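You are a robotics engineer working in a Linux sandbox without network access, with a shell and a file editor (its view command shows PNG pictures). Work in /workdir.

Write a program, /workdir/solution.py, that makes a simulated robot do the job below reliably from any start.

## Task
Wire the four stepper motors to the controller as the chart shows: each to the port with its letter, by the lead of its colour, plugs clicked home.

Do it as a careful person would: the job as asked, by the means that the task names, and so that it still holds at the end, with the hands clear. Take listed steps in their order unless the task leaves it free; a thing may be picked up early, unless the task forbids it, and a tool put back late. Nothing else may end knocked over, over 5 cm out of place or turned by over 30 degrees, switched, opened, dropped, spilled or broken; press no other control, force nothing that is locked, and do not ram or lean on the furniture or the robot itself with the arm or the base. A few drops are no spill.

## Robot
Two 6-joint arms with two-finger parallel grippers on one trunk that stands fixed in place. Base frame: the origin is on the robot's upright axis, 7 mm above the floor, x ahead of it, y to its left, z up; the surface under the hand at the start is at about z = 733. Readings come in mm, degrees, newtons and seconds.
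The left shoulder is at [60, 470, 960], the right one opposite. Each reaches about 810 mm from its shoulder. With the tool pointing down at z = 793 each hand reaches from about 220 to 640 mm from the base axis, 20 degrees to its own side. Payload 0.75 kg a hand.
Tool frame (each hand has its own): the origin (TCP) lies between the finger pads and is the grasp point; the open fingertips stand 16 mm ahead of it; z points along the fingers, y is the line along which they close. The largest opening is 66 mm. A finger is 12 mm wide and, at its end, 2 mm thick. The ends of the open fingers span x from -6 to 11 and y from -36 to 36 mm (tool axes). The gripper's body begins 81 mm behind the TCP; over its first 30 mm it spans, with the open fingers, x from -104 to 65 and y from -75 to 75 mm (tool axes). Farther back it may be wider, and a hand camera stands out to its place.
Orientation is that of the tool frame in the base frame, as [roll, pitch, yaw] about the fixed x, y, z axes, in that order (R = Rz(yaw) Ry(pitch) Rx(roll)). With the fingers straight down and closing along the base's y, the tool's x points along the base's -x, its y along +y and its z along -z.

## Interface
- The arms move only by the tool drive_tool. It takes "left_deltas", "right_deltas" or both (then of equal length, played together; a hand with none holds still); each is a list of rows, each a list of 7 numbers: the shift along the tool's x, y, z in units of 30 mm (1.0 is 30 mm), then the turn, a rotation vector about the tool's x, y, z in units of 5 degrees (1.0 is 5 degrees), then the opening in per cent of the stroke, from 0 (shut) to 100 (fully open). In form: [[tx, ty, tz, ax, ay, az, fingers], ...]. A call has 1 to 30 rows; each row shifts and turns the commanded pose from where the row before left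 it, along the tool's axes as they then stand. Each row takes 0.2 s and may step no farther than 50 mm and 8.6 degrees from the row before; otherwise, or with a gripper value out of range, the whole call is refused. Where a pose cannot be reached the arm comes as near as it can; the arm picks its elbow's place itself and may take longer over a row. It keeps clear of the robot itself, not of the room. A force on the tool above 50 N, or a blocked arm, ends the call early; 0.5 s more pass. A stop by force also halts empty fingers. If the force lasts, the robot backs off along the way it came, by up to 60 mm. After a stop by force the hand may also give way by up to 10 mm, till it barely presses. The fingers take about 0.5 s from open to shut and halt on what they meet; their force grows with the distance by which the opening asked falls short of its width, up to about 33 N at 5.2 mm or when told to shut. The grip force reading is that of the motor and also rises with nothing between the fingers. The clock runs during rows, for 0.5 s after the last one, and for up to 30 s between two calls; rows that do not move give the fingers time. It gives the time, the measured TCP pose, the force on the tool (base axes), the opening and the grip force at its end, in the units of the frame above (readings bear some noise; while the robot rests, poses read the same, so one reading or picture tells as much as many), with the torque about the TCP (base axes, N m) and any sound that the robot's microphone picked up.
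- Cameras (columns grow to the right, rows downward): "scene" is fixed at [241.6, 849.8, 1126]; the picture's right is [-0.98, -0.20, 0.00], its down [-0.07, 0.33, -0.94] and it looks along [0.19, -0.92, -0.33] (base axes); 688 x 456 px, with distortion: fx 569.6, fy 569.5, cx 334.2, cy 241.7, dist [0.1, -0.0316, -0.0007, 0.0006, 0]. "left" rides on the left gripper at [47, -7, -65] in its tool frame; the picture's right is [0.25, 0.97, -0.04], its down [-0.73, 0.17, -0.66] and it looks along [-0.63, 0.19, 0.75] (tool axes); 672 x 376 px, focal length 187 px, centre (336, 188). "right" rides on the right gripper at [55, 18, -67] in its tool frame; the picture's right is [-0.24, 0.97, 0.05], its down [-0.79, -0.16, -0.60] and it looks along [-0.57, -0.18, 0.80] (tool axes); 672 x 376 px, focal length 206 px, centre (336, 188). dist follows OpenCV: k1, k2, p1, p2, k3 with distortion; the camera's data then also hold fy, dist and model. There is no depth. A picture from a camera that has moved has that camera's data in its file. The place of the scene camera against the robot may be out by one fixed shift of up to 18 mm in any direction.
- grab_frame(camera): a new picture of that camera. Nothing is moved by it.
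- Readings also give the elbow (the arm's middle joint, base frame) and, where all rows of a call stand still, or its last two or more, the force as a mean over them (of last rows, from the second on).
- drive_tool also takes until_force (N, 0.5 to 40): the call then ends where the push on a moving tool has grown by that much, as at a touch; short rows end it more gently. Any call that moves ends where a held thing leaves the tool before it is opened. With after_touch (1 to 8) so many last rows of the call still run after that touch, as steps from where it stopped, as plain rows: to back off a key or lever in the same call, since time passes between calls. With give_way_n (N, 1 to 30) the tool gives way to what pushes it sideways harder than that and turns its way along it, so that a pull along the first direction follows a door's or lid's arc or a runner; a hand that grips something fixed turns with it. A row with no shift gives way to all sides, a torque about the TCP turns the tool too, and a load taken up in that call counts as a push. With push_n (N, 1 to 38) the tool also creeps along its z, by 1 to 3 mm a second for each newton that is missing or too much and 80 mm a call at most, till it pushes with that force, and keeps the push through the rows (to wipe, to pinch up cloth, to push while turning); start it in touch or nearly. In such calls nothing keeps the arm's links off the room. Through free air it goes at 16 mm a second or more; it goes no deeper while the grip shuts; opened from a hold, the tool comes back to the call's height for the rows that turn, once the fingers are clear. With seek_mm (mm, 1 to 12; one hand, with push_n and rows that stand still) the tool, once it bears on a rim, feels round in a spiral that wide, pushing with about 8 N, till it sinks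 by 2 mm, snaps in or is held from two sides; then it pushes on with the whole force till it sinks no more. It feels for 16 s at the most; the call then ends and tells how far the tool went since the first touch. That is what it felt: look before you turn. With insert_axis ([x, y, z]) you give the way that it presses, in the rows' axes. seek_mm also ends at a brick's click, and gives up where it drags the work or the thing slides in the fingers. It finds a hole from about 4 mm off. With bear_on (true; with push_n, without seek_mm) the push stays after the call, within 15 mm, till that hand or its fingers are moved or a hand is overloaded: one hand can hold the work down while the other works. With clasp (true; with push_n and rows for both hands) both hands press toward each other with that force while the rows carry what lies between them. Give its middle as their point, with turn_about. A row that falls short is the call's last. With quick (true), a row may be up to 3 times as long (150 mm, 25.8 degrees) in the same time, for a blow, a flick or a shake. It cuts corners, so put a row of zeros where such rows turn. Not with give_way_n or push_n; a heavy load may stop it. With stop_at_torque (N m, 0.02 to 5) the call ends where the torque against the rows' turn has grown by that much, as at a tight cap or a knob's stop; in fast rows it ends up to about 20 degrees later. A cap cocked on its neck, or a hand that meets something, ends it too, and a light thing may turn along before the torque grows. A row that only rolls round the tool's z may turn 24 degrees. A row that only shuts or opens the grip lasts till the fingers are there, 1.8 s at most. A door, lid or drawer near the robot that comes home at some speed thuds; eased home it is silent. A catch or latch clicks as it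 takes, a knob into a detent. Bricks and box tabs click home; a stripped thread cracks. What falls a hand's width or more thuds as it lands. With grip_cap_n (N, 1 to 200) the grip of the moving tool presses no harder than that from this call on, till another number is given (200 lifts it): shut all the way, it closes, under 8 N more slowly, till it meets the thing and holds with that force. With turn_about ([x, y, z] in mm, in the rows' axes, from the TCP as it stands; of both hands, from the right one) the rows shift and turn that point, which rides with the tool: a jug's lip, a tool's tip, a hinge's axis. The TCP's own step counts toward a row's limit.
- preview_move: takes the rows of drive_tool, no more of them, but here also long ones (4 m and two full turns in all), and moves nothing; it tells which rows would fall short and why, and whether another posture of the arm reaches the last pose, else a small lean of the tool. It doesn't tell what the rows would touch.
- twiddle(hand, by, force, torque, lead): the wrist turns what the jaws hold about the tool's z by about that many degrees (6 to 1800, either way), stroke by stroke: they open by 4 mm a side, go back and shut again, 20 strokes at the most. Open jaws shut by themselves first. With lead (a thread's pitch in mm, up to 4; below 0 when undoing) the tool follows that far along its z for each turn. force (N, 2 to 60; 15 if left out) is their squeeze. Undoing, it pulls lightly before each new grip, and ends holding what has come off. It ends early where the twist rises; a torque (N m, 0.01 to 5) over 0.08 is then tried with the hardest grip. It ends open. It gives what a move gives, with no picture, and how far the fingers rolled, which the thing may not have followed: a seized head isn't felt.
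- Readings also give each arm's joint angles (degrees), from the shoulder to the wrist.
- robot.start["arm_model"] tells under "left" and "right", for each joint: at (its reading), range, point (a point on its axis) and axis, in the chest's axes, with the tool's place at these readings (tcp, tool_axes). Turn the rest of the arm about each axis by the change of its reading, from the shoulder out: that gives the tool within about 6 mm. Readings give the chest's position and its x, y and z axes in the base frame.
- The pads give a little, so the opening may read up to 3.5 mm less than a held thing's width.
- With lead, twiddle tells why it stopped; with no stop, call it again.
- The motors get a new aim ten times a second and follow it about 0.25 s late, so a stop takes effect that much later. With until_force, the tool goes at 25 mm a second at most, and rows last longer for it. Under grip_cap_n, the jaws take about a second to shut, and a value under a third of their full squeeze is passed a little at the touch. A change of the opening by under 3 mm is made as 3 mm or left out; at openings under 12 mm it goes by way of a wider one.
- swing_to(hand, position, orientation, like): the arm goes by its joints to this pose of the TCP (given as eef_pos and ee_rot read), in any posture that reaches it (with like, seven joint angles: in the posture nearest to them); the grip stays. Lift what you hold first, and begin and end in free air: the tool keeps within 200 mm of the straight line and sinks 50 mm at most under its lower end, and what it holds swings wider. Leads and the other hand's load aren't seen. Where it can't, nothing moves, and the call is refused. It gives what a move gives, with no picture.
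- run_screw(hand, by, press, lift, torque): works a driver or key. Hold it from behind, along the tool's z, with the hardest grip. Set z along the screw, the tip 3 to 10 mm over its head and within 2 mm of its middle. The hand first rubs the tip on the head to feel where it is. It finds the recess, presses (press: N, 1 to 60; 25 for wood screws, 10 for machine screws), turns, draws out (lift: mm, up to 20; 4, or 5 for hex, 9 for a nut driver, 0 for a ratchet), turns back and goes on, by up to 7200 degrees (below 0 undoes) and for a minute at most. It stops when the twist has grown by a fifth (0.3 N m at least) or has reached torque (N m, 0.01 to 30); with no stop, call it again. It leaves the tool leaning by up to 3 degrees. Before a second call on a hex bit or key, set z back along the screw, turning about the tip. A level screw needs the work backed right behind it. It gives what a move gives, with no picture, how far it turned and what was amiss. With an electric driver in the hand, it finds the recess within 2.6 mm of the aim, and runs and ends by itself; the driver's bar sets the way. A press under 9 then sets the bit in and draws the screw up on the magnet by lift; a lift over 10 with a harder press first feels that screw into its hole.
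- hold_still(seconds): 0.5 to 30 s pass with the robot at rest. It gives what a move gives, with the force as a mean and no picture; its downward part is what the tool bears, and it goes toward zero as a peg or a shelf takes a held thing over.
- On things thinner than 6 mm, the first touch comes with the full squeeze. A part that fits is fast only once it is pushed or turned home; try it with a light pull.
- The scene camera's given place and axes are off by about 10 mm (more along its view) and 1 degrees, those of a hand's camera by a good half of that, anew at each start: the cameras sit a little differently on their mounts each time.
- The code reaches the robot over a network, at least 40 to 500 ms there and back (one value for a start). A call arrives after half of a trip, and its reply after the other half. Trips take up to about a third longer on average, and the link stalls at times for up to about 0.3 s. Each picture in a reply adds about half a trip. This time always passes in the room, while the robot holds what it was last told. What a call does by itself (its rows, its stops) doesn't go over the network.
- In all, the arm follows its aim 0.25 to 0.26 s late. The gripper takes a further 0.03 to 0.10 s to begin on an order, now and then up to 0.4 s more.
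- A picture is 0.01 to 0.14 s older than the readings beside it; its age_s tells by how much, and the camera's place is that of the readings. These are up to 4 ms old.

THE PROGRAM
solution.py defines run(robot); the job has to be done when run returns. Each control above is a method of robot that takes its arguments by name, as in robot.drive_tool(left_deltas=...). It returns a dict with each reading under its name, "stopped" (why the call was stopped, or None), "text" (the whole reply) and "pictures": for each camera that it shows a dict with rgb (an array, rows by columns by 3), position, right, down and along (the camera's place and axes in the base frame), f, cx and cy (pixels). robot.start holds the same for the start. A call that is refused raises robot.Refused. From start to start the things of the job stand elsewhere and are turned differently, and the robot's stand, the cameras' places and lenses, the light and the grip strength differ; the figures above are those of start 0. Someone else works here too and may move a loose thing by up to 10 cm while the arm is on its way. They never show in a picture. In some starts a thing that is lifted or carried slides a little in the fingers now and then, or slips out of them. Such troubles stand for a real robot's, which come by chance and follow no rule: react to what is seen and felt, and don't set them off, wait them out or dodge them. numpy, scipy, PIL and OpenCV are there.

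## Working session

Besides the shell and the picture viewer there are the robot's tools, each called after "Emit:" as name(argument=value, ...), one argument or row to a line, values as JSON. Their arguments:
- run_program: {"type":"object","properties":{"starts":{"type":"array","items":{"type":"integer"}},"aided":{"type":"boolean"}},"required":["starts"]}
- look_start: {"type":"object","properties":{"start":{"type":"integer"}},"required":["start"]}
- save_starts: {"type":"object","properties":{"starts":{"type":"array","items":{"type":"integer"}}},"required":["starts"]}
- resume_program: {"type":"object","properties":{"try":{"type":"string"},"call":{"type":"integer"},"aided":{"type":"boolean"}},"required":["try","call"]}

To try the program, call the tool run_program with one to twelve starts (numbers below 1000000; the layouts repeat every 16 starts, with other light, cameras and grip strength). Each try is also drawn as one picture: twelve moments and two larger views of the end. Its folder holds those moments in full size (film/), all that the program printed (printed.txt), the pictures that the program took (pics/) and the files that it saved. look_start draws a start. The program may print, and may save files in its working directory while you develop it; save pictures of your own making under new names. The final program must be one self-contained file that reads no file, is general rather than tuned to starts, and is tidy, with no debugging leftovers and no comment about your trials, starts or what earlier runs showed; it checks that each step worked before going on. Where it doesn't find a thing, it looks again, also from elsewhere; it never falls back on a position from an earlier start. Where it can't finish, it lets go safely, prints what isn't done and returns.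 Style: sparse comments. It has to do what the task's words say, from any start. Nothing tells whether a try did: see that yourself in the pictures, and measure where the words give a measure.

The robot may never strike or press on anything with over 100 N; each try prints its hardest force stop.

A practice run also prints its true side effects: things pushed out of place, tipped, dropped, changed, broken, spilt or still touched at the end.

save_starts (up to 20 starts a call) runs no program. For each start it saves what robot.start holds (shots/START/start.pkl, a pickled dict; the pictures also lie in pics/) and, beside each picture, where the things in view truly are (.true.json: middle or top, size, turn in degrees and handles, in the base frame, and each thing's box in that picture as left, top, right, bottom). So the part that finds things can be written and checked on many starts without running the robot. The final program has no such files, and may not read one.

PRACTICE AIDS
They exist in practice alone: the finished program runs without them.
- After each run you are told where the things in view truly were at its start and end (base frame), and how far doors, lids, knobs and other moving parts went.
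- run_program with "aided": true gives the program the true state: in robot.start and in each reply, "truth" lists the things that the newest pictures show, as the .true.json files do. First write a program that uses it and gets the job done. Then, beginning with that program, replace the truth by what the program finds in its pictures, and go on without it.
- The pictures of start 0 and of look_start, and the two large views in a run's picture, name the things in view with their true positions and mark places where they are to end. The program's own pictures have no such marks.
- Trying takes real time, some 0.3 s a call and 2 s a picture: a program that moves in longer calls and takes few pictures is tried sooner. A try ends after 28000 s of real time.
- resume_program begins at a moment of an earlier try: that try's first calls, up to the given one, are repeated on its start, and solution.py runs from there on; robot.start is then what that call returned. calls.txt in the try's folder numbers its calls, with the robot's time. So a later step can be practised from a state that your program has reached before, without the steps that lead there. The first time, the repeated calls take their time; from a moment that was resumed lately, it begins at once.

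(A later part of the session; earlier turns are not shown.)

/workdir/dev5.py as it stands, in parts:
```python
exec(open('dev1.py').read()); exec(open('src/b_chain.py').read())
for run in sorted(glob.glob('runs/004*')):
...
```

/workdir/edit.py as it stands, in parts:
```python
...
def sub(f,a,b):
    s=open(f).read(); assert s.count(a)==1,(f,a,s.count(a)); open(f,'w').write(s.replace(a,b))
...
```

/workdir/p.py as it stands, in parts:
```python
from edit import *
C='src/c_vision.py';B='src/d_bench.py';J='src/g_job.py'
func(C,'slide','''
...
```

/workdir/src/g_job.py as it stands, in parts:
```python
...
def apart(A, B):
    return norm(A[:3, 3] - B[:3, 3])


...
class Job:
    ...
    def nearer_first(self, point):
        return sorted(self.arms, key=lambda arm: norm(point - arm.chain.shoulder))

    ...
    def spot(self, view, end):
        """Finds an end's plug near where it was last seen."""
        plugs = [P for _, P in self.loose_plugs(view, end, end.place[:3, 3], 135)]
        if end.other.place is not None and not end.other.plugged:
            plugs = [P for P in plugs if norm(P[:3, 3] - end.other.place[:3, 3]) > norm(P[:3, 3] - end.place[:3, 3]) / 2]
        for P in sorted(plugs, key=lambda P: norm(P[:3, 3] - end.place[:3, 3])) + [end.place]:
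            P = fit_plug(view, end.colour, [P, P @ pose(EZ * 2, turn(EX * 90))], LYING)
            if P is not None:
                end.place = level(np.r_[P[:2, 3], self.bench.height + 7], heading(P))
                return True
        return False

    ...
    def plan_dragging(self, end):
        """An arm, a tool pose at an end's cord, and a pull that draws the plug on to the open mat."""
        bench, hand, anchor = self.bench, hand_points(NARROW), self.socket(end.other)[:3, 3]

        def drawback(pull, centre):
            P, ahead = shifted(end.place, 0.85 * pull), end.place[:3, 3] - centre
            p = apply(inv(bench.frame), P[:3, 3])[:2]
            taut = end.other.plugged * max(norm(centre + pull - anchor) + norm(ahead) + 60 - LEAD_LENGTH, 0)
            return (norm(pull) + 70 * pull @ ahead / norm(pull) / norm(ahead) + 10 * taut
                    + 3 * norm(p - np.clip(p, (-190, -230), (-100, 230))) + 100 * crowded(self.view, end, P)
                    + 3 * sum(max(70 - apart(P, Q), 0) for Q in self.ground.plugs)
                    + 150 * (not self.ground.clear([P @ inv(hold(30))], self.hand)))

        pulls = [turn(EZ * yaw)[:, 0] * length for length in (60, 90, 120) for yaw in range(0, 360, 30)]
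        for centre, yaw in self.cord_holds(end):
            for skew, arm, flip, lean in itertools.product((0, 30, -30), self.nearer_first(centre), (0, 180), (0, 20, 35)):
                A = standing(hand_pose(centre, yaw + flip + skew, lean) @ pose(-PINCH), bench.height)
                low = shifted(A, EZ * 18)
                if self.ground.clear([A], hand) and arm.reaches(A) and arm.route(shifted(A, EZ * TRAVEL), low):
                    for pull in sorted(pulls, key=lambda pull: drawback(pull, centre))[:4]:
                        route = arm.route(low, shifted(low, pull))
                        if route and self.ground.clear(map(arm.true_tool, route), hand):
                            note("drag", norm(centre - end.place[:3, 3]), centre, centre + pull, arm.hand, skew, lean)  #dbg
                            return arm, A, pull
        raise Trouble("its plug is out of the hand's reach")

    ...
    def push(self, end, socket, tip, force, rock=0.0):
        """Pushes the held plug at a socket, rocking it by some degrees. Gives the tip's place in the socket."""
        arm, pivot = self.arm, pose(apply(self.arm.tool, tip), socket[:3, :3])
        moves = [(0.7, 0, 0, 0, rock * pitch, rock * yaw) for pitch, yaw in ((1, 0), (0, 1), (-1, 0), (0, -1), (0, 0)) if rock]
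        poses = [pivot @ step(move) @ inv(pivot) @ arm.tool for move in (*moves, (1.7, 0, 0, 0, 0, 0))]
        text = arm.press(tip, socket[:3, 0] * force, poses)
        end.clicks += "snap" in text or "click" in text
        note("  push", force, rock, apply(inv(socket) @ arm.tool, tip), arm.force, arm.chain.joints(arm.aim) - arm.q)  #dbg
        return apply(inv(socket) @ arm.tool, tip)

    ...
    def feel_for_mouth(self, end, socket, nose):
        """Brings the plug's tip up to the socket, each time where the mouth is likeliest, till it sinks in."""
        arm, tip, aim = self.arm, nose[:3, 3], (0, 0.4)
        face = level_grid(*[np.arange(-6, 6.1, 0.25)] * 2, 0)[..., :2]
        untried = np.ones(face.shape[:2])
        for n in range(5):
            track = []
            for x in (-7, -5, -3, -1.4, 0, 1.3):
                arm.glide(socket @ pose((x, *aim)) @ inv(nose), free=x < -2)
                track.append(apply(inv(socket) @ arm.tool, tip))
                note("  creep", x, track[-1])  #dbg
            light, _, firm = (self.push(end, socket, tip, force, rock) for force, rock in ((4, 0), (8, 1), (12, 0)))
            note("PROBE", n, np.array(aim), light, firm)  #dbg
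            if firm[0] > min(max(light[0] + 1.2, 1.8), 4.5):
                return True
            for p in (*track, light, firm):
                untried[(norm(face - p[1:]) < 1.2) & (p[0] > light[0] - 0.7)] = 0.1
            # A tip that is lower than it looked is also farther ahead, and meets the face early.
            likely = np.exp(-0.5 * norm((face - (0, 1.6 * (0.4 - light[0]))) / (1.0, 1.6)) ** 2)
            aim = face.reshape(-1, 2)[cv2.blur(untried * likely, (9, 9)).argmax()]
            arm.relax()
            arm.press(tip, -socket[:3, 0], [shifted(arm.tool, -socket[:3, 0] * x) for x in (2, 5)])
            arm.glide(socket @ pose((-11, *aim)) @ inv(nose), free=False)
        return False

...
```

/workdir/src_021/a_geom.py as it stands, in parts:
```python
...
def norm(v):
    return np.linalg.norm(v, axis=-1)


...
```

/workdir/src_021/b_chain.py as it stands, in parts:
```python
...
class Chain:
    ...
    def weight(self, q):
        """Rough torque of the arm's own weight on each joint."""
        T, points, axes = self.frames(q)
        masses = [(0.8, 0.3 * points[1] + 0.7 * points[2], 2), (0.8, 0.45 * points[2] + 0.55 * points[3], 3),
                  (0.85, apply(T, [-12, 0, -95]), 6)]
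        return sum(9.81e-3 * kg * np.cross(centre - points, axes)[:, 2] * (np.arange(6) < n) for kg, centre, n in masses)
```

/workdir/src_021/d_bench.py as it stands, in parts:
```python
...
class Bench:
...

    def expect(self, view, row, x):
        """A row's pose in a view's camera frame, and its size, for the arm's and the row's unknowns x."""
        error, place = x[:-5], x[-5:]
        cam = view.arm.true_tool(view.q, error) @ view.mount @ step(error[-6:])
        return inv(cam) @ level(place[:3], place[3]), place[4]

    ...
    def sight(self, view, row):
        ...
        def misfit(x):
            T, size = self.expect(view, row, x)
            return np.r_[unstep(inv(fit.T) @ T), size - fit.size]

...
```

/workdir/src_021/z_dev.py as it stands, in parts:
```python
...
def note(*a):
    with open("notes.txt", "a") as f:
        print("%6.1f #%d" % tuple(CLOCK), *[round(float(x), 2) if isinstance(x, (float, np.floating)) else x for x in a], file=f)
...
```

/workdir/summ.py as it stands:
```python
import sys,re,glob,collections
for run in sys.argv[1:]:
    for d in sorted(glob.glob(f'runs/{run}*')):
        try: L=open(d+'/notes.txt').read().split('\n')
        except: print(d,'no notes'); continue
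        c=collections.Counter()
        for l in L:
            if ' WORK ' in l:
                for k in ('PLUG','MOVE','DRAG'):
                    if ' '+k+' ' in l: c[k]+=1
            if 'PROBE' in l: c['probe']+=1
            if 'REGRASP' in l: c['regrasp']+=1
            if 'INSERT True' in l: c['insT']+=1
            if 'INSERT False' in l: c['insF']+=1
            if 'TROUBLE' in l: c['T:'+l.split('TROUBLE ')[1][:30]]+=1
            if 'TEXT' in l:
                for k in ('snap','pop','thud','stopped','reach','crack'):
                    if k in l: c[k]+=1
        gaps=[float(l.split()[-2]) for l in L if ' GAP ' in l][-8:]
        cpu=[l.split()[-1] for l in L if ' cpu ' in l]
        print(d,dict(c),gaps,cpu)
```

```bash
cd /workdir && python3 - <<'E'
from edit import *
sub('src/b_chain.py','''        return sum(9.81e-3 * kg * np.cross(centre - points, axes)[:, 2] * (np.arange(6) < n) for kg, centre, n in masses)''','''        return sum(9.81e-3 * kg * np.cross(p - points, axes)[:, 2] * (np.arange(6) < n) for kg, p, n in masses)''')
f='src/g_job.py'
sub(f,'if norm(P[:3, 3] - end.other.place[:3, 3]) > norm(P[:3, 3] - end.place[:3, 3]) / 2]','if apart(P, end.other.place) > apart(P, end.place) / 2]')
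sub(f,'key=lambda P: norm(P[:3, 3] - end.place[:3, 3]))','key=lambda P: apart(P, end.place))')
sub(f,'''            for skew, arm, flip, lean in itertools.product((0, 30, -30), self.nearer_first(centre), (0, 180), (0, 20, 35)):''','''            arms = self.nearer_first(centre)
            for skew, arm, flip, lean in itertools.product((0, 30, -30), arms, (0, 180), (0, 20, 35)):''')
sub(f,'''        moves = [(0.7, 0, 0, 0, rock * pitch, rock * yaw) for pitch, yaw in ((1, 0), (0, 1), (-1, 0), (0, -1), (0, 0)) if rock]''','''        moves = [(0.7, 0, 0, 0, *tilt) for tilt in ((rock, 0), (0, rock), (-rock, 0), (0, -rock), (0, 0)) if rock]''')
sub(f,'''        for n in range(5):
            track''','''        for _ in range(5):
            track''')
sub(f,'note("PROBE", n, ','note("PROBE", ')
sub('src/d_bench.py','def expect(self, view, row, x)','def expect(self, view, x)')
sub('src/d_bench.py','self.expect(view, row, x)','self.expect(view, x)')
E
python3 build.py
```

```text
1798 lines
```

Emit:
run_program(
  starts=[32,33,34,35,36,37,38,39,40,41,42,43],
  aided=true,
)

```text
start 32: the simulator could not run this start; take another

start 33: the simulator could not run this start; take another

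start 34: the program ran to its end; ended at 810 s after 443 calls; force stops 0; side effects: none; picture: runs/022_start34/film.png
truly, at the start (base frame, mm): green motor lead middle [313.0, -1.0, 747.0]; green motor plug middle [373.0, 240.0, 751.0], turned -14.0 degrees; green motor plug middle [254.0, -242.0, 751.0], turned 166.0 degrees; yellow motor lead middle [312.0, -75.0, 749.0]; yellow motor plug middle [318.0, 164.0, 751.0], turned -16.0 degrees; yellow motor plug middle [350.0, -311.0, 751.0], turned -142.0 degrees; blue motor lead middle [321.0, -98.0, 747.0]; blue motor plug middle [386.0, 141.0, 751.0], turned -15.0 degrees; blue motor plug middle [256.0, -338.0, 751.0], turned 165.0 degrees; red motor lead middle [480.0, -2.0, 747.0]; red motor plug middle [407.0, 185.0, 751.0], turned 71.0 degrees; red motor plug middle [406.0, -216.0, 751.0], turned 158.0 degrees; dropper bottle middle [304.0, 320.0, 793.0], turned -108.0 degrees; dusting brush middle [371.0, 357.0, 794.0], turned -108.0 degrees
truly, at the end (base frame, mm): green motor lead middle [397.0, -14.0, 758.0]; green motor plug middle [529.0, 44.0, 773.0], turned -93.0 degrees; green motor plug middle [515.0, -116.0, 774.0], turned -95.0 degrees; yellow motor lead middle [442.0, -105.0, 763.0]; yellow motor plug middle [533.0, 86.0, 773.0], turned -93.0 degrees; yellow motor plug middle [498.0, -310.0, 774.0], turned -97.0 degrees; blue motor lead middle [401.0, -108.0, 756.0]; blue motor plug middle [525.0, 2.0, 773.0], turned -95.0 degrees; blue motor plug middle [504.0, -246.0, 774.0], turned -95.0 degrees; red motor lead middle [424.0, -15.0, 755.0]; red motor plug middle [536.0, 129.0, 773.0], turned -94.0 degrees; red motor plug middle [509.0, -181.0, 775.0], turned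 -96.0 degrees; dropper bottle middle [304.0, 320.0, 793.0], turned -108.0 degrees; dusting brush middle [371.0, 357.0, 794.0], turned -108.0 degrees; grease pot middle [335.0, 471.0, 774.0], turned -90.0 degrees; bed glue stick middle [405.0, 527.0, 788.0], turned -109.0 degrees
All eight plugs are home.

start 35: the program did not end by itself; ended at 159 s after 66 calls; force stops 0; side effects: none; picture: runs/022_start35/film.png
truly, at the start (base frame, mm): green motor lead middle [328.0, 44.0, 737.0]; green motor plug middle [321.0, 290.0, 741.0], turned 7.0 degrees; green motor plug middle [277.0, -194.0, 741.0], turned 162.0 degrees; yellow motor lead middle [360.0, 38.0, 737.0]; yellow motor plug middle [365.0, 288.0, 741.0], turned 2.0 degrees; yellow motor plug middle [367.0, -207.0, 741.0], turned -154.0 degrees; blue motor lead middle [420.0, 116.0, 738.0]; blue motor plug middle [462.0, 351.0, 741.0], turned -46.0 degrees; blue motor plug middle [490.0, -101.0, 741.0], turned -126.0 degrees; red motor lead middle [445.0, 83.0, 737.0]; red motor plug middle [439.0, 305.0, 741.0], turned -25.0 degrees; red motor plug middle [436.0, -152.0, 741.0], turned 174.0 degrees; dropper bottle middle [292.0, 446.0, 784.0], turned -135.0 degrees; dusting brush middle [351.0, 516.0, 785.0], turned -41.0 degrees; grease pot middle [281.0, 576.0, 764.0], turned -69.0 degrees; cleaning caddy middle [546.0, 550.0, 753.0], turned -88.0 degrees
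truly, at the end (base frame, mm): green motor lead middle [328.0, 44.0, 737.0]; green motor plug middle [321.0, 290.0, 741.0], turned 7.0 degrees; green motor plug middle [277.0, -194.0, 741.0], turned 162.0 degrees; yellow motor lead middle [360.0, 38.0, 737.0]; yellow motor plug middle [365.0, 288.0, 741.0], turned 2.0 degrees; yellow motor plug middle [367.0, -207.0, 741.0], turned -154.0 degrees; blue motor lead middle [420.0, 116.0, 738.0]; blue motor plug middle [462.0, 351.0, 741.0], turned -46.0 degrees; blue motor plug middle [490.0, -101.0, 741.0], turned -126.0 degrees; red motor lead middle [445.0, 83.0, 737.0]; red motor plug middle [439.0, 305.0, 741.0], turned -25.0 degrees; red motor plug middle [436.0, -152.0, 741.0], turned 174.0 degrees; dropper bottle middle [292.0, 446.0, 784.0], turned -135.0 degrees; dusting brush middle [351.0, 516.0, 785.0], turned -41.0 degrees; cleaning caddy middle [546.0, 550.0, 753.0], turned -88.0 degrees

start 36: the simulator could not run this start; take another

start 37: the program ran to its end; ended at 822 s after 447 calls; force stops 0; side effects: none; picture: runs/022_start37/film.png
truly, at the start (base frame, mm): green motor lead middle [331.0, 24.0, 746.0]; green motor plug middle [367.0, 246.0, 750.0], turned -55.0 degrees; green motor plug middle [331.0, -217.0, 750.0], turned 171.0 degrees; yellow motor lead middle [401.0, -48.0, 746.0]; yellow motor plug middle [338.0, 181.0, 750.0], turned 22.0 degrees; yellow motor plug middle [368.0, -279.0, 750.0], turned 170.0 degrees; blue motor lead middle [445.0, 57.0, 746.0]; blue motor plug middle [415.0, 289.0, 750.0], turned -11.0 degrees; blue motor plug middle [504.0, -179.0, 750.0], turned 178.0 degrees; red motor lead middle [528.0, -58.0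, 746.0]; red motor plug middle [517.0, 156.0, 750.0], turned -34.0 degrees; red motor plug middle [560.0, -295.0, 750.0], turned 167.0 degrees; dropper bottle middle [283.0, 330.0, 793.0], turned -92.0 degrees; dusting brush middle [315.0, 380.0, 794.0], turned -98.0 degrees; grease pot middle [293.0, 456.0, 773.0], turned -83.0 degrees
truly, at the end (base frame, mm): green motor lead middle [416.0, 20.0, 756.0]; green motor plug middle [542.0, 100.0, 772.0], turned -89.0 degrees; green motor plug middle [545.0, -61.0, 773.0], turned -88.0 degrees; yellow motor lead middle [475.0, -59.0, 757.0]; yellow motor plug middle [541.0, 143.0, 772.0], turned -88.0 degrees; yellow motor plug middle [549.0, -256.0, 773.0], turned -89.0 degrees; blue motor lead middle [441.0, -46.0, 754.0]; blue motor plug middle [543.0, 57.0, 772.0], turned -90.0 degrees; blue motor plug middle [548.0, -191.0, 773.0], turned -89.0 degrees; red motor lead middle [445.0, 28.0, 753.0]; red motor plug middle [540.0, 187.0, 772.0], turned -89.0 degrees; red motor plug middle [546.0, -126.0, 773.0], turned -89.0 degrees; dusting brush middle [315.0, 380.0, 794.0], turned -98.0 degrees; dropper bottle middle [283.0, 330.0, 793.0], turned -92.0 degrees; cleaning caddy middle [514.0, 442.0, 762.0], turned -125.0 degrees
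red lead to X of the motors: the fingers didn't get its plug alone
All eight plugs are home.

start 38: the program ran to its end; ended at 824 s after 424 calls; force stops 0; side effects: none; picture: runs/022_start38/film.png
truly, at the start (base frame, mm): green motor lead middle [312.0, -9.0, 738.0]; green motor plug middle [335.0, 231.0, 742.0], turned -24.0 degrees; green motor plug middle [301.0, -253.0, 742.0], turned 176.0 degrees; yellow motor lead middle [429.0, -22.0, 738.0]; yellow motor plug middle [429.0, 210.0, 742.0], turned -35.0 degrees; yellow motor plug middle [470.0, -264.0, 742.0], turned -174.0 degrees; blue motor lead middle [494.0, -94.0, 738.0]; blue motor plug middle [544.0, 148.0, 742.0], turned -11.0 degrees; blue motor plug middle [424.0, -321.0, 742.0], turned 124.0 degrees; red motor lead middle [438.0, -75.0, 739.0]; red motor plug middle [484.0, 153.0, 742.0], turned -6.0 degrees; red motor plug middle [395.0, -309.0, 742.0], turned 140.0 degrees; dropper bottle middle [359.0, 268.0, 789.0], turned -68.0 degrees; dusting brush middle [325.0, 379.0, 790.0], turned -121.0 degrees
truly, at the end (base frame, mm): green motor lead middle [403.0, 5.0, 747.0]; green motor plug middle [534.0, 62.0, 763.0], turned -95.0 degrees; green motor plug middle [520.0, -99.0, 764.0], turned -95.0 degrees; yellow motor lead middle [444.0, -86.0, 748.0]; yellow motor plug middle [538.0, 104.0, 763.0], turned -94.0 degrees; yellow motor plug middle [503.0, -293.0, 764.0], turned -95.0 degrees; blue motor lead middle [430.0, -101.0, 748.0]; blue motor plug middle [531.0, 20.0, 763.0], turned -96.0 degrees; blue motor plug middle [508.0, -228.0, 764.0], turned -93.0 degrees; red motor lead middle [441.0, -24.0, 745.0]; red motor plug middle [541.0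, 146.0, 763.0], turned -92.0 degrees; red motor plug middle [514.0, -163.0, 764.0], turned -94.0 degrees; dusting brush middle [325.0, 379.0, 790.0], turned -121.0 degrees; grease pot middle [321.0, 469.0, 768.0], turned -59.0 degrees; dropper bottle middle [359.0, 268.0, 789.0], turned -68.0 degrees; bed glue stick middle [323.0, 535.0, 784.0], turned -148.0 degrees
All eight plugs are home.

start 39: the program ran to its end; ended at 777 s after 431 calls; force stops 0; side effects: none; picture: runs/022_start39/film.png
truly, at the start (base frame, mm): green motor lead middle [297.0, -11.0, 749.0]; green motor plug middle [310.0, 233.0, 753.0], turned 2.0 degrees; green motor plug middle [297.0, -258.0, 753.0], turned -176.0 degrees; yellow motor lead middle [384.0, -41.0, 749.0]; yellow motor plug middle [335.0, 185.0, 753.0], turned 0.0 degrees; yellow motor plug middle [361.0, -261.0, 753.0], turned 155.0 degrees; blue motor lead middle [498.0, 43.0, 749.0]; blue motor plug middle [505.0, 291.0, 753.0], turned -1.0 degrees; blue motor plug middle [492.0, -205.0, 753.0], turned 179.0 degrees; red motor lead middle [496.0, -65.0, 750.0]; red motor plug middle [456.0, 181.0, 753.0], turned 11.0 degrees; red motor plug middle [559.0, -305.0, 753.0], turned -167.0 degrees; dropper bottle middle [283.0, 324.0, 798.0], turned -43.0 degrees; dusting brush middle [347.0, 356.0, 799.0], turned -126.0 degrees; grease pot middle [277.0, 464.0, 778.0], turned -55.0 degrees
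truly, at the end (base frame, mm): green motor lead middle [421.0, 36.0, 759.0]; green motor plug middle [542.0, 105.0, 775.0], turned -88.0 degrees; green motor plug middle [547.0, -57.0, 776.0], turned -87.0 degrees; yellow motor lead middle [473.0, -54.0, 759.0]; yellow motor plug middle [541.0, 147.0, 775.0], turned -86.0 degrees; yellow motor plug middle [553.0, -250.0, 776.0], turned -91.0 degrees; blue motor lead middle [464.0, -14.0, 759.0]; blue motor plug middle [544.0, 63.0, 775.0], turned -91.0 degrees; blue motor plug middle [551.0, -185.0, 776.0], turned -92.0 degrees; red motor lead middle [465.0, -1.0, 758.0]; red motor plug middle [539.0, 189.0, 775.0], turned -85.0 degrees; red motor plug middle [549.0, -122.0, 776.0], turned -88.0 degrees; dusting brush middle [347.0, 356.0, 799.0], turned -126.0 degrees; dropper bottle middle [283.0, 324.0, 798.0], turned -43.0 degrees; cleaning caddy middle [502.0, 494.0, 766.0], turned -82.0 degrees
All eight plugs are home.

start 40: the program ran to its end; ended at 2389 s after 1300 calls; force stops 2, the hardest at 57 N; side effects: none; picture: runs/022_start40/film.png
truly, at the start (base frame, mm): green motor lead middle [306.0, 90.0, 733.0]; green motor plug middle [269.0, 329.0, 737.0], turned 18.0 degrees; green motor plug middle [258.0, -142.0, 737.0], turned 177.0 degrees; yellow motor lead middle [409.0, 91.0, 733.0]; yellow motor plug middle [384.0, 312.0, 737.0], turned 49.0 degrees; yellow motor plug middle [332.0, -124.0, 737.0], turned 130.0 degrees; blue motor lead middle [498.0, 125.0, 733.0]; blue motor plug middle [445.0, 358.0, 737.0], turned 24.0 degrees; blue motor plug middle [485.0, -108.0, 737.0], turned -165.0 degrees; red motor lead middle [380.0, 72.0, 734.0]; red motor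 plug middle [347.0, 308.0, 737.0], turned -12.0 degrees; red motor plug middle [408.0, -166.0, 737.0], turned 155.0 degrees; dropper bottle middle [333.0, 404.0, 779.0], turned -137.0 degrees; dusting brush middle [347.0, 489.0, 780.0], turned -51.0 degrees; grease pot middle [349.0, 543.0, 760.0], turned -127.0 degrees; bed glue stick middle [301.0, 587.0, 774.0], turned -73.0 degrees
truly, at the end (base frame, mm): green motor lead middle [361.0, 63.0, 741.0]; green motor plug middle [205.0, 64.0, 639.0], turned 72.0 degrees; green motor plug middle [529.0, 18.0, 760.0], turned -87.0 degrees; yellow motor lead middle [458.0, 32.0, 743.0]; yellow motor plug middle [533.0, 222.0, 759.0], turned -87.0 degrees; yellow motor plug middle [526.0, -175.0, 760.0], turned -94.0 degrees; blue motor lead middle [444.0, 47.0, 741.0]; blue motor plug middle [532.0, 138.0, 759.0], turned -93.0 degrees; blue motor plug middle [527.0, -111.0, 760.0], turned -90.0 degrees; red motor lead middle [448.0, 119.0, 742.0]; red motor plug middle [534.0, 267.0, 759.0], turned -94.0 degrees; red motor plug middle [528.0, -46.0, 760.0], turned -90.0 degrees; dropper bottle middle [333.0, 404.0, 779.0], turned -137.0 degrees; dusting brush middle [347.0, 489.0, 780.0], turned -51.0 degrees; grease pot middle [349.0, 543.0, 760.0], turned -127.0 degrees; bed glue stick middle [301.0, 587.0, 774.0], turned -73.0 degrees
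red lead to X of the motors: the right arm was stopped (stopped in row 3 (right hand): the force on the tool passed its limit at 50 N (the readings are from after the stop); the commanded pose is now the measured one)
green lead to Z of the controller: the fingers didn't get its cord alone
green lead to Z of the controller: the fingers didn't get its cord alone
green lead to Z of the controller: the fingers didn't get its cord alone
green lead to Z of the controller: the fingers didn't get its cord alone
green lead to Z of the controller: the fingers didn't get its cord alone
green lead to Z of the controller: the fingers didn't get its cord alone
green lead to Z of the controller: the fingers didn't get its cord alone
green lead to Z of the controller: the fingers didn't get its cord alone
green lead to Z of the controller: the fingers didn't get its cord alone
green lead to Z of the controller: the fingers didn't get its cord alone
green lead to Z of the controller: the fingers didn't get its cord alone
green lead to Z of the controller: the fingers didn't get its cord alone
green lead to Z of the controller: the fingers didn't get its cord alone
green lead to Z of the controller: the fingers didn't get its cord alone
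green lead to Z of the controller: the fingers didn't get its cord alone
green lead to Z of the controller: the fingers didn't get its cord alone
green lead to Z of the controller: the fingers didn't get its cord alone
Not done: green lead to Z of the controller

start 41: the program ran to its end; ended at 1018 s after 506 calls; force stops 0; side effects: none; picture: runs/022_start41/film.png
truly, at the start (base frame, mm): green motor lead middle [328.0, -6.0, 750.0]; green motor plug middle [335.0, 236.0, 754.0], turned -9.0 degrees; green motor plug middle [247.0, -219.0, 754.0], turned 136.0 degrees; yellow motor lead middle [434.0, 28.0, 750.0]; yellow motor plug middle [455.0, 255.0, 754.0], turned -46.0 degrees; yellow motor plug middle [412.0, -207.0, 754.0], turned 145.0 degrees; blue motor lead middle [383.0, -52.0, 751.0]; blue motor plug middle [460.0, 185.0, 754.0], turned -8.0 degrees; blue motor plug middle [364.0, -290.0, 754.0], turned -161.0 degrees; red motor lead middle [522.0, -6.0, 750.0]; red motor plug middle [501.0, 239.0, 754.0], turned 4.0 degrees; red motor plug middle [477.0, -237.0, 754.0], turned 128.0 degrees; dropper bottle middle [341.0, 291.0, 803.0], turned -101.0 degrees; dusting brush middle [312.0, 397.0, 805.0], turned -94.0 degrees
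truly, at the end (base frame, mm): green motor lead middle [420.0, -16.0, 770.0]; green motor plug middle [536.0, 87.0, 777.0], turned 85.0 degrees; green motor plug middle [523.0, -73.0, 778.0], turned -94.0 degrees; yellow motor lead middle [455.0, -58.0, 759.0]; yellow motor plug middle [539.0, 131.0, 777.0], turned -93.0 degrees; yellow motor plug middle [509.0, -267.0, 777.0], turned -96.0 degrees; blue motor lead middle [422.0, -79.0, 762.0]; blue motor plug middle [532.0, 43.0, 777.0], turned -94.0 degrees; blue motor plug middle [514.0, -203.0, 777.0], turned -93.0 degrees; red motor lead middle [443.0, 26.0, 758.0]; red motor plug middle [542.0, 176.0, 777.0], turned -95.0 degrees; red motor plug middle [518.0, -137.0, 778.0], turned -95.0 degrees; dusting brush middle [312.0, 397.0, 805.0], turned -94.0 degrees; dropper bottle middle [341.0, 290.0, 803.0], turned -99.0 degrees; grease pot middle [339.0, 521.0, 781.0], turned -103.0 degrees; bed glue stick middle [405.0, 589.0, 798.0], turned -38.0 degrees
blue lead to E of the controller: the fingers didn't get its plug alone
All eight plugs are home.

start 42: the program ran to its end; ended at 749 s after 421 calls; force stops 0; side effects: none; picture: runs/022_start42/film.png
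truly, at the start (base frame, mm): green motor lead middle [292.0, 145.0, 740.0]; green motor plug middle [269.0, 386.0, 745.0], turned -3.0 degrees; green motor plug middle [281.0, -87.0, 745.0], turned 152.0 degrees; yellow motor lead middle [334.0, 40.0, 740.0]; yellow motor plug middle [322.0, 289.0, 745.0], turned 1.0 degrees; yellow motor plug middle [346.0, -209.0, 745.0], turned -177.0 degrees; blue motor lead middle [375.0, 89.0, 741.0]; blue motor plug middle [346.0, 334.0, 745.0], turned 2.0 degrees; blue motor plug middle [435.0, -150.0, 745.0], turned -154.0 degrees; red motor lead middle [432.0, 92.0, 742.0]; red motor plug middle [417.0, 333.0, 745.0], turned 22.0 degrees; red motor plug middle [381.0, -148.0, 745.0], turned 163.0 degrees; dropper bottle middle [255.0, 445.0, 794.0], turned -59.0 degrees; dusting brush middle [298.0, 491.0, 795.0], turned -66.0 degrees
truly, at the end (base frame, mm): green motor lead middle [388.0, 147.0, 751.0]; green motor plug middle [512.0, 221.0, 767.0], turned -87.0 degrees; green motor plug middle [517.0, 60.0, 768.0], turned -87.0 degrees; yellow motor lead middle [445.0, 63.0, 758.0]; yellow motor plug middle [510.0, 265.0, 767.0], turned -88.0 degrees; yellow motor plug middle [524.0, -134.0, 768.0], turned -89.0 degrees; blue motor lead middle [413.0, 74.0, 748.0]; blue motor plug middle [513.0, 177.0, 767.0], turned -88.0 degrees; blue motor plug middle [522.0, -69.0, 768.0], turned -88.0 degrees; red motor lead middle [417.0, 144.0, 749.0]; red motor plug middle [509.0, 309.0, 767.0], turned -87.0 degrees; red motor plug middle [519.0, -4.0, 768.0], turned -89.0 degrees; dropper bottle middle [255.0, 445.0, 794.0], turned -59.0 degrees; dusting brush middle [298.0, 491.0, 795.0], turned -66.0 degrees; grease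 pot middle [254.0, 577.0, 772.0], turned -117.0 degrees; bed glue stick middle [282.0, 683.0, 788.0], turned -90.0 degrees
All eight plugs are home.

start 43: the program ran to its end; ended at 1233 s after 573 calls; force stops 0; side effects: none; picture: runs/022_start43/film.png
truly, at the start (base frame, mm): green motor lead middle [363.0, 137.0, 745.0]; green motor plug middle [309.0, 373.0, 750.0], turned 1.0 degrees; green motor plug middle [422.0, -99.0, 750.0], turned -172.0 degrees; yellow motor lead middle [362.0, 46.0, 746.0]; yellow motor plug middle [345.0, 292.0, 750.0], turned 2.0 degrees; yellow motor plug middle [423.0, -195.0, 750.0], turned -165.0 degrees; blue motor lead middle [495.0, 43.0, 745.0]; blue motor plug middle [421.0, 247.0, 750.0], turned 68.0 degrees; blue motor plug middle [526.0, -153.0, 750.0], turned -100.0 degrees; red motor lead middle [538.0, 88.0, 745.0]; red motor plug middle [438.0, 286.0, 750.0], turned 49.0 degrees; red motor plug middle [559.0, -136.0, 750.0], turned -169.0 degrees; dropper bottle middle [318.0, 459.0, 794.0], turned -84.0 degrees
truly, at the end (base frame, mm): green motor lead middle [426.0, 159.0, 754.0]; green motor plug middle [543.0, 241.0, 772.0], turned -84.0 degrees; green motor plug middle [562.0, 81.0, 772.0], turned -81.0 degrees; yellow motor lead middle [488.0, 85.0, 761.0]; yellow motor plug middle [538.0, 284.0, 772.0], turned -81.0 degrees; yellow motor plug middle [584.0, -113.0, 772.0], turned -83.0 degrees; blue motor lead middle [521.0, 92.0, 753.0]; blue motor plug middle [548.0, 197.0, 772.0], turned -84.0 degrees; blue motor plug middle [577.0, -48.0, 772.0], turned -82.0 degrees; red motor lead middle [467.0, 165.0, 754.0]; red motor plug middle [533.0, 329.0, 772.0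], turned -83.0 degrees; red motor plug middle [569.0, 17.0, 772.0], turned -82.0 degrees; dropper bottle middle [318.0, 459.0, 794.0], turned -84.0 degrees; dusting brush middle [251.0, 533.0, 795.0], turned -60.0 degrees; grease pot middle [257.0, 591.0, 774.0], turned -43.0 degrees; bed glue stick middle [252.0, 702.0, 789.0], turned -97.0 degrees
red lead to X of the motors: the fingers didn't get its plug alone
red lead to X of the motors: its plug has gone
red lead to X of the motors: its plug lies under another lead
red lead to X of the motors: its plug lies under another lead
All eight plugs are home.
```

```bash
cd /workdir && python3 summ.py 022 2>&1 | head -100; ls runs | tail -20; wc -l src/*.py
```

```text
runs/022_start32 {} [] []
runs/022_start33 {'DRAG': 1} [] []
runs/022_start34 {'MOVE': 1, 'PLUG': 8, 'probe': 9, 'snap': 8, 'insT': 8, 'DRAG': 1} [0.69, 0.49, 0.75, -0.02, 0.64, 0.2, 0.43, 0.27] ['68.65']
runs/022_start35 {} [] []
runs/022_start36 {} [] []
runs/022_start37 {'PLUG': 8, 'probe': 8, 'snap': 8, 'insT': 8, 'DRAG': 1, 'MOVE': 2, "T:the fingers didn't get its plu": 1} [0.25, 0.06, 0.23, -0.12, 0.41, -0.25, 0.31, 0.2] ['67.31']
runs/022_start38 {'MOVE': 1, 'PLUG': 8, 'probe': 8, 'snap': 8, 'insT': 8, 'DRAG': 1} [0.17, 0.96, 0.12, -0.05, 0.48, -0.0, 0.25, 0.63] ['68.12']
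runs/022_start39 {'PLUG': 8, 'probe': 9, 'snap': 8, 'insT': 7, 'insF': 2} [0.57, 0.79, 0.1, -1.47, 0.66, -0.31, 0.58, 0.84] ['63.14']
runs/022_start40 {'PLUG': 8, 'probe': 8, 'snap': 7, 'insT': 7, 'MOVE': 2, 'regrasp': 2, 'stopped': 2, 'T:the right arm was stopped (sto': 1, 'DRAG': 24, "T:the fingers didn't get its cor": 17} [0.13, 0.5, 0.38, 0.53, 0.45, 0.51, 1.28, 0.89] ['117.33']
runs/022_start41 {'DRAG': 3, 'PLUG': 9, 'probe': 8, 'snap': 8, 'insT': 8, 'MOVE': 2, "T:the fingers didn't get its plu": 1} [0.23, 0.04, 0.5, -0.21, -0.06, -0.32, 0.41, 0.29] ['75.27']
runs/022_start42 {'PLUG': 8, 'probe': 8, 'snap': 8, 'insT': 8, 'MOVE': 1} [0.43, 0.24, 0.27, 0.09, 0.25, 0.04, 0.33, 0.44] ['69.21']
runs/022_start43 {'DRAG': 3, 'MOVE': 8, "T:the fingers didn't get its plu": 1, 'T:its plug has gone': 1, 'PLUG': 8, 'probe': 8, 'snap': 8, 'insT': 8, 'T:its plug lies under another le': 2} [0.81, 0.12, 0.16, 0.02, 0.23, -0.09, 0.9, 0.49] ['85.94']
020_start22
020_start24
021_start10
021_start13
021_start16
021_start18
021_start21
021_start27
022_start32
022_start33
022_start34
022_start35
022_start36
022_start37
022_start38
022_start39
022_start40
022_start41
022_start42
022_start43
   97 src/a_geom.py
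   60 src/b_chain.py
  501 src/c_vision.py
  111 src/d_bench.py
  181 src/e_arm.py
  102 src/f_ground.py
  717 src/g_job.py
   29 src/z_dev.py
 1798 total
```

```bash
cd /workdir && ls runs/022_start35; tail -20 runs/022_start35/printed.txt; tail -20 runs/022_start35/notes.txt; tail -5 runs/022_start35/calls.txt
```

```text
calls.txt
film
film.png
notes.txt
pics
printed.txt
solution.py
 129.1 #52 sight left motors (35, 1.0, array([-0.05,  0.5 ,  0.08,  0.13, -0.08, -0.02]))
 129.1 #52 sight left motors (35, 1.0, array([-0.19,  0.88,  0.35,  0.23, -0.21,  0.03]))
 129.1 #52 sight left motors (35, 1.0, array([-0.08,  0.45,  0.05,  0.1 , -0.35, -0.04]))
 129.1 #52 sight left motors (0, 0.0, array([0., 0., 0., 0., 0., 0.]))
 129.1 #52 sight left motors (0, 0.0, array([0., 0., 0., 0., 0., 0.]))
 129.1 #52 sight left motors (0, 0.0, array([0., 0., 0., 0., 0., 0.]))
 129.1 #52 [-0.33 -0.36  0.66  0.6  -1.11 -1.41  0.    0.01  0.    0.08 -0.11 -0.01  2.03 -1.78 -1.66 -0.54  0.45 -0.04] [556.14 242.47 761.21   2.39   0.96 566.99 -37.44 761.94   2.39   0.96] 733.08 [[ 0.01 -0.8   0.49  0.05 -0.47  0.19]
 [ 0.21  0.67  0.44  0.35  0.14  0.54]]
 129.1 #52 chi [0, 2, 0, 0, 1, 1, 0, 1, 1, 1, 1, 0, 1, 1, 0, 0, 0, 3, 0, 1, 1, 1, 1, 0, 1, 0, 2]
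 132.3 #54 sight left controller (107, 1.0, array([ 0.18, -0.42,  0.16,  0.01, -0.08, -0.04]))
 132.3 #54 letters ['X', 'Y', 'Z', 'E'] 3.59 0.52
 147.4 #63 edges -299.69 -347.67
 147.4 #63 at red lead to X of the controller (array([443.72, 317.13, 739.92]), 68)
 147.4 #63 at red lead to X of the motors (array([ 436.22, -160.09,  739.92]), -92)
 147.4 #63 at yellow lead to Y of the controller (array([366.8 , 301.25, 739.92]), 92)
 147.4 #63 at yellow lead to Y of the motors (array([ 373.55, -216.37,  739.92]), -68)
 147.4 #63 at green lead to Z of the controller (array([320.08, 302.56, 739.92]), 100)
 147.4 #63 at green lead to Z of the motors (array([ 276.82, -202.99,  739.92]), -108)
 147.4 #63 at blue lead to E of the controller (array([470.71, 360.41, 739.92]), 52)
 147.4 #63 at blue lead to E of the motors (array([ 502.68, -105.79,  739.92]), -28)
62 147.4 s drive_tool
63 148.0 s grab_frame
64 154.6 s drive_tool
65 158.0 s drive_tool
66 158.7 s grab_frame
```

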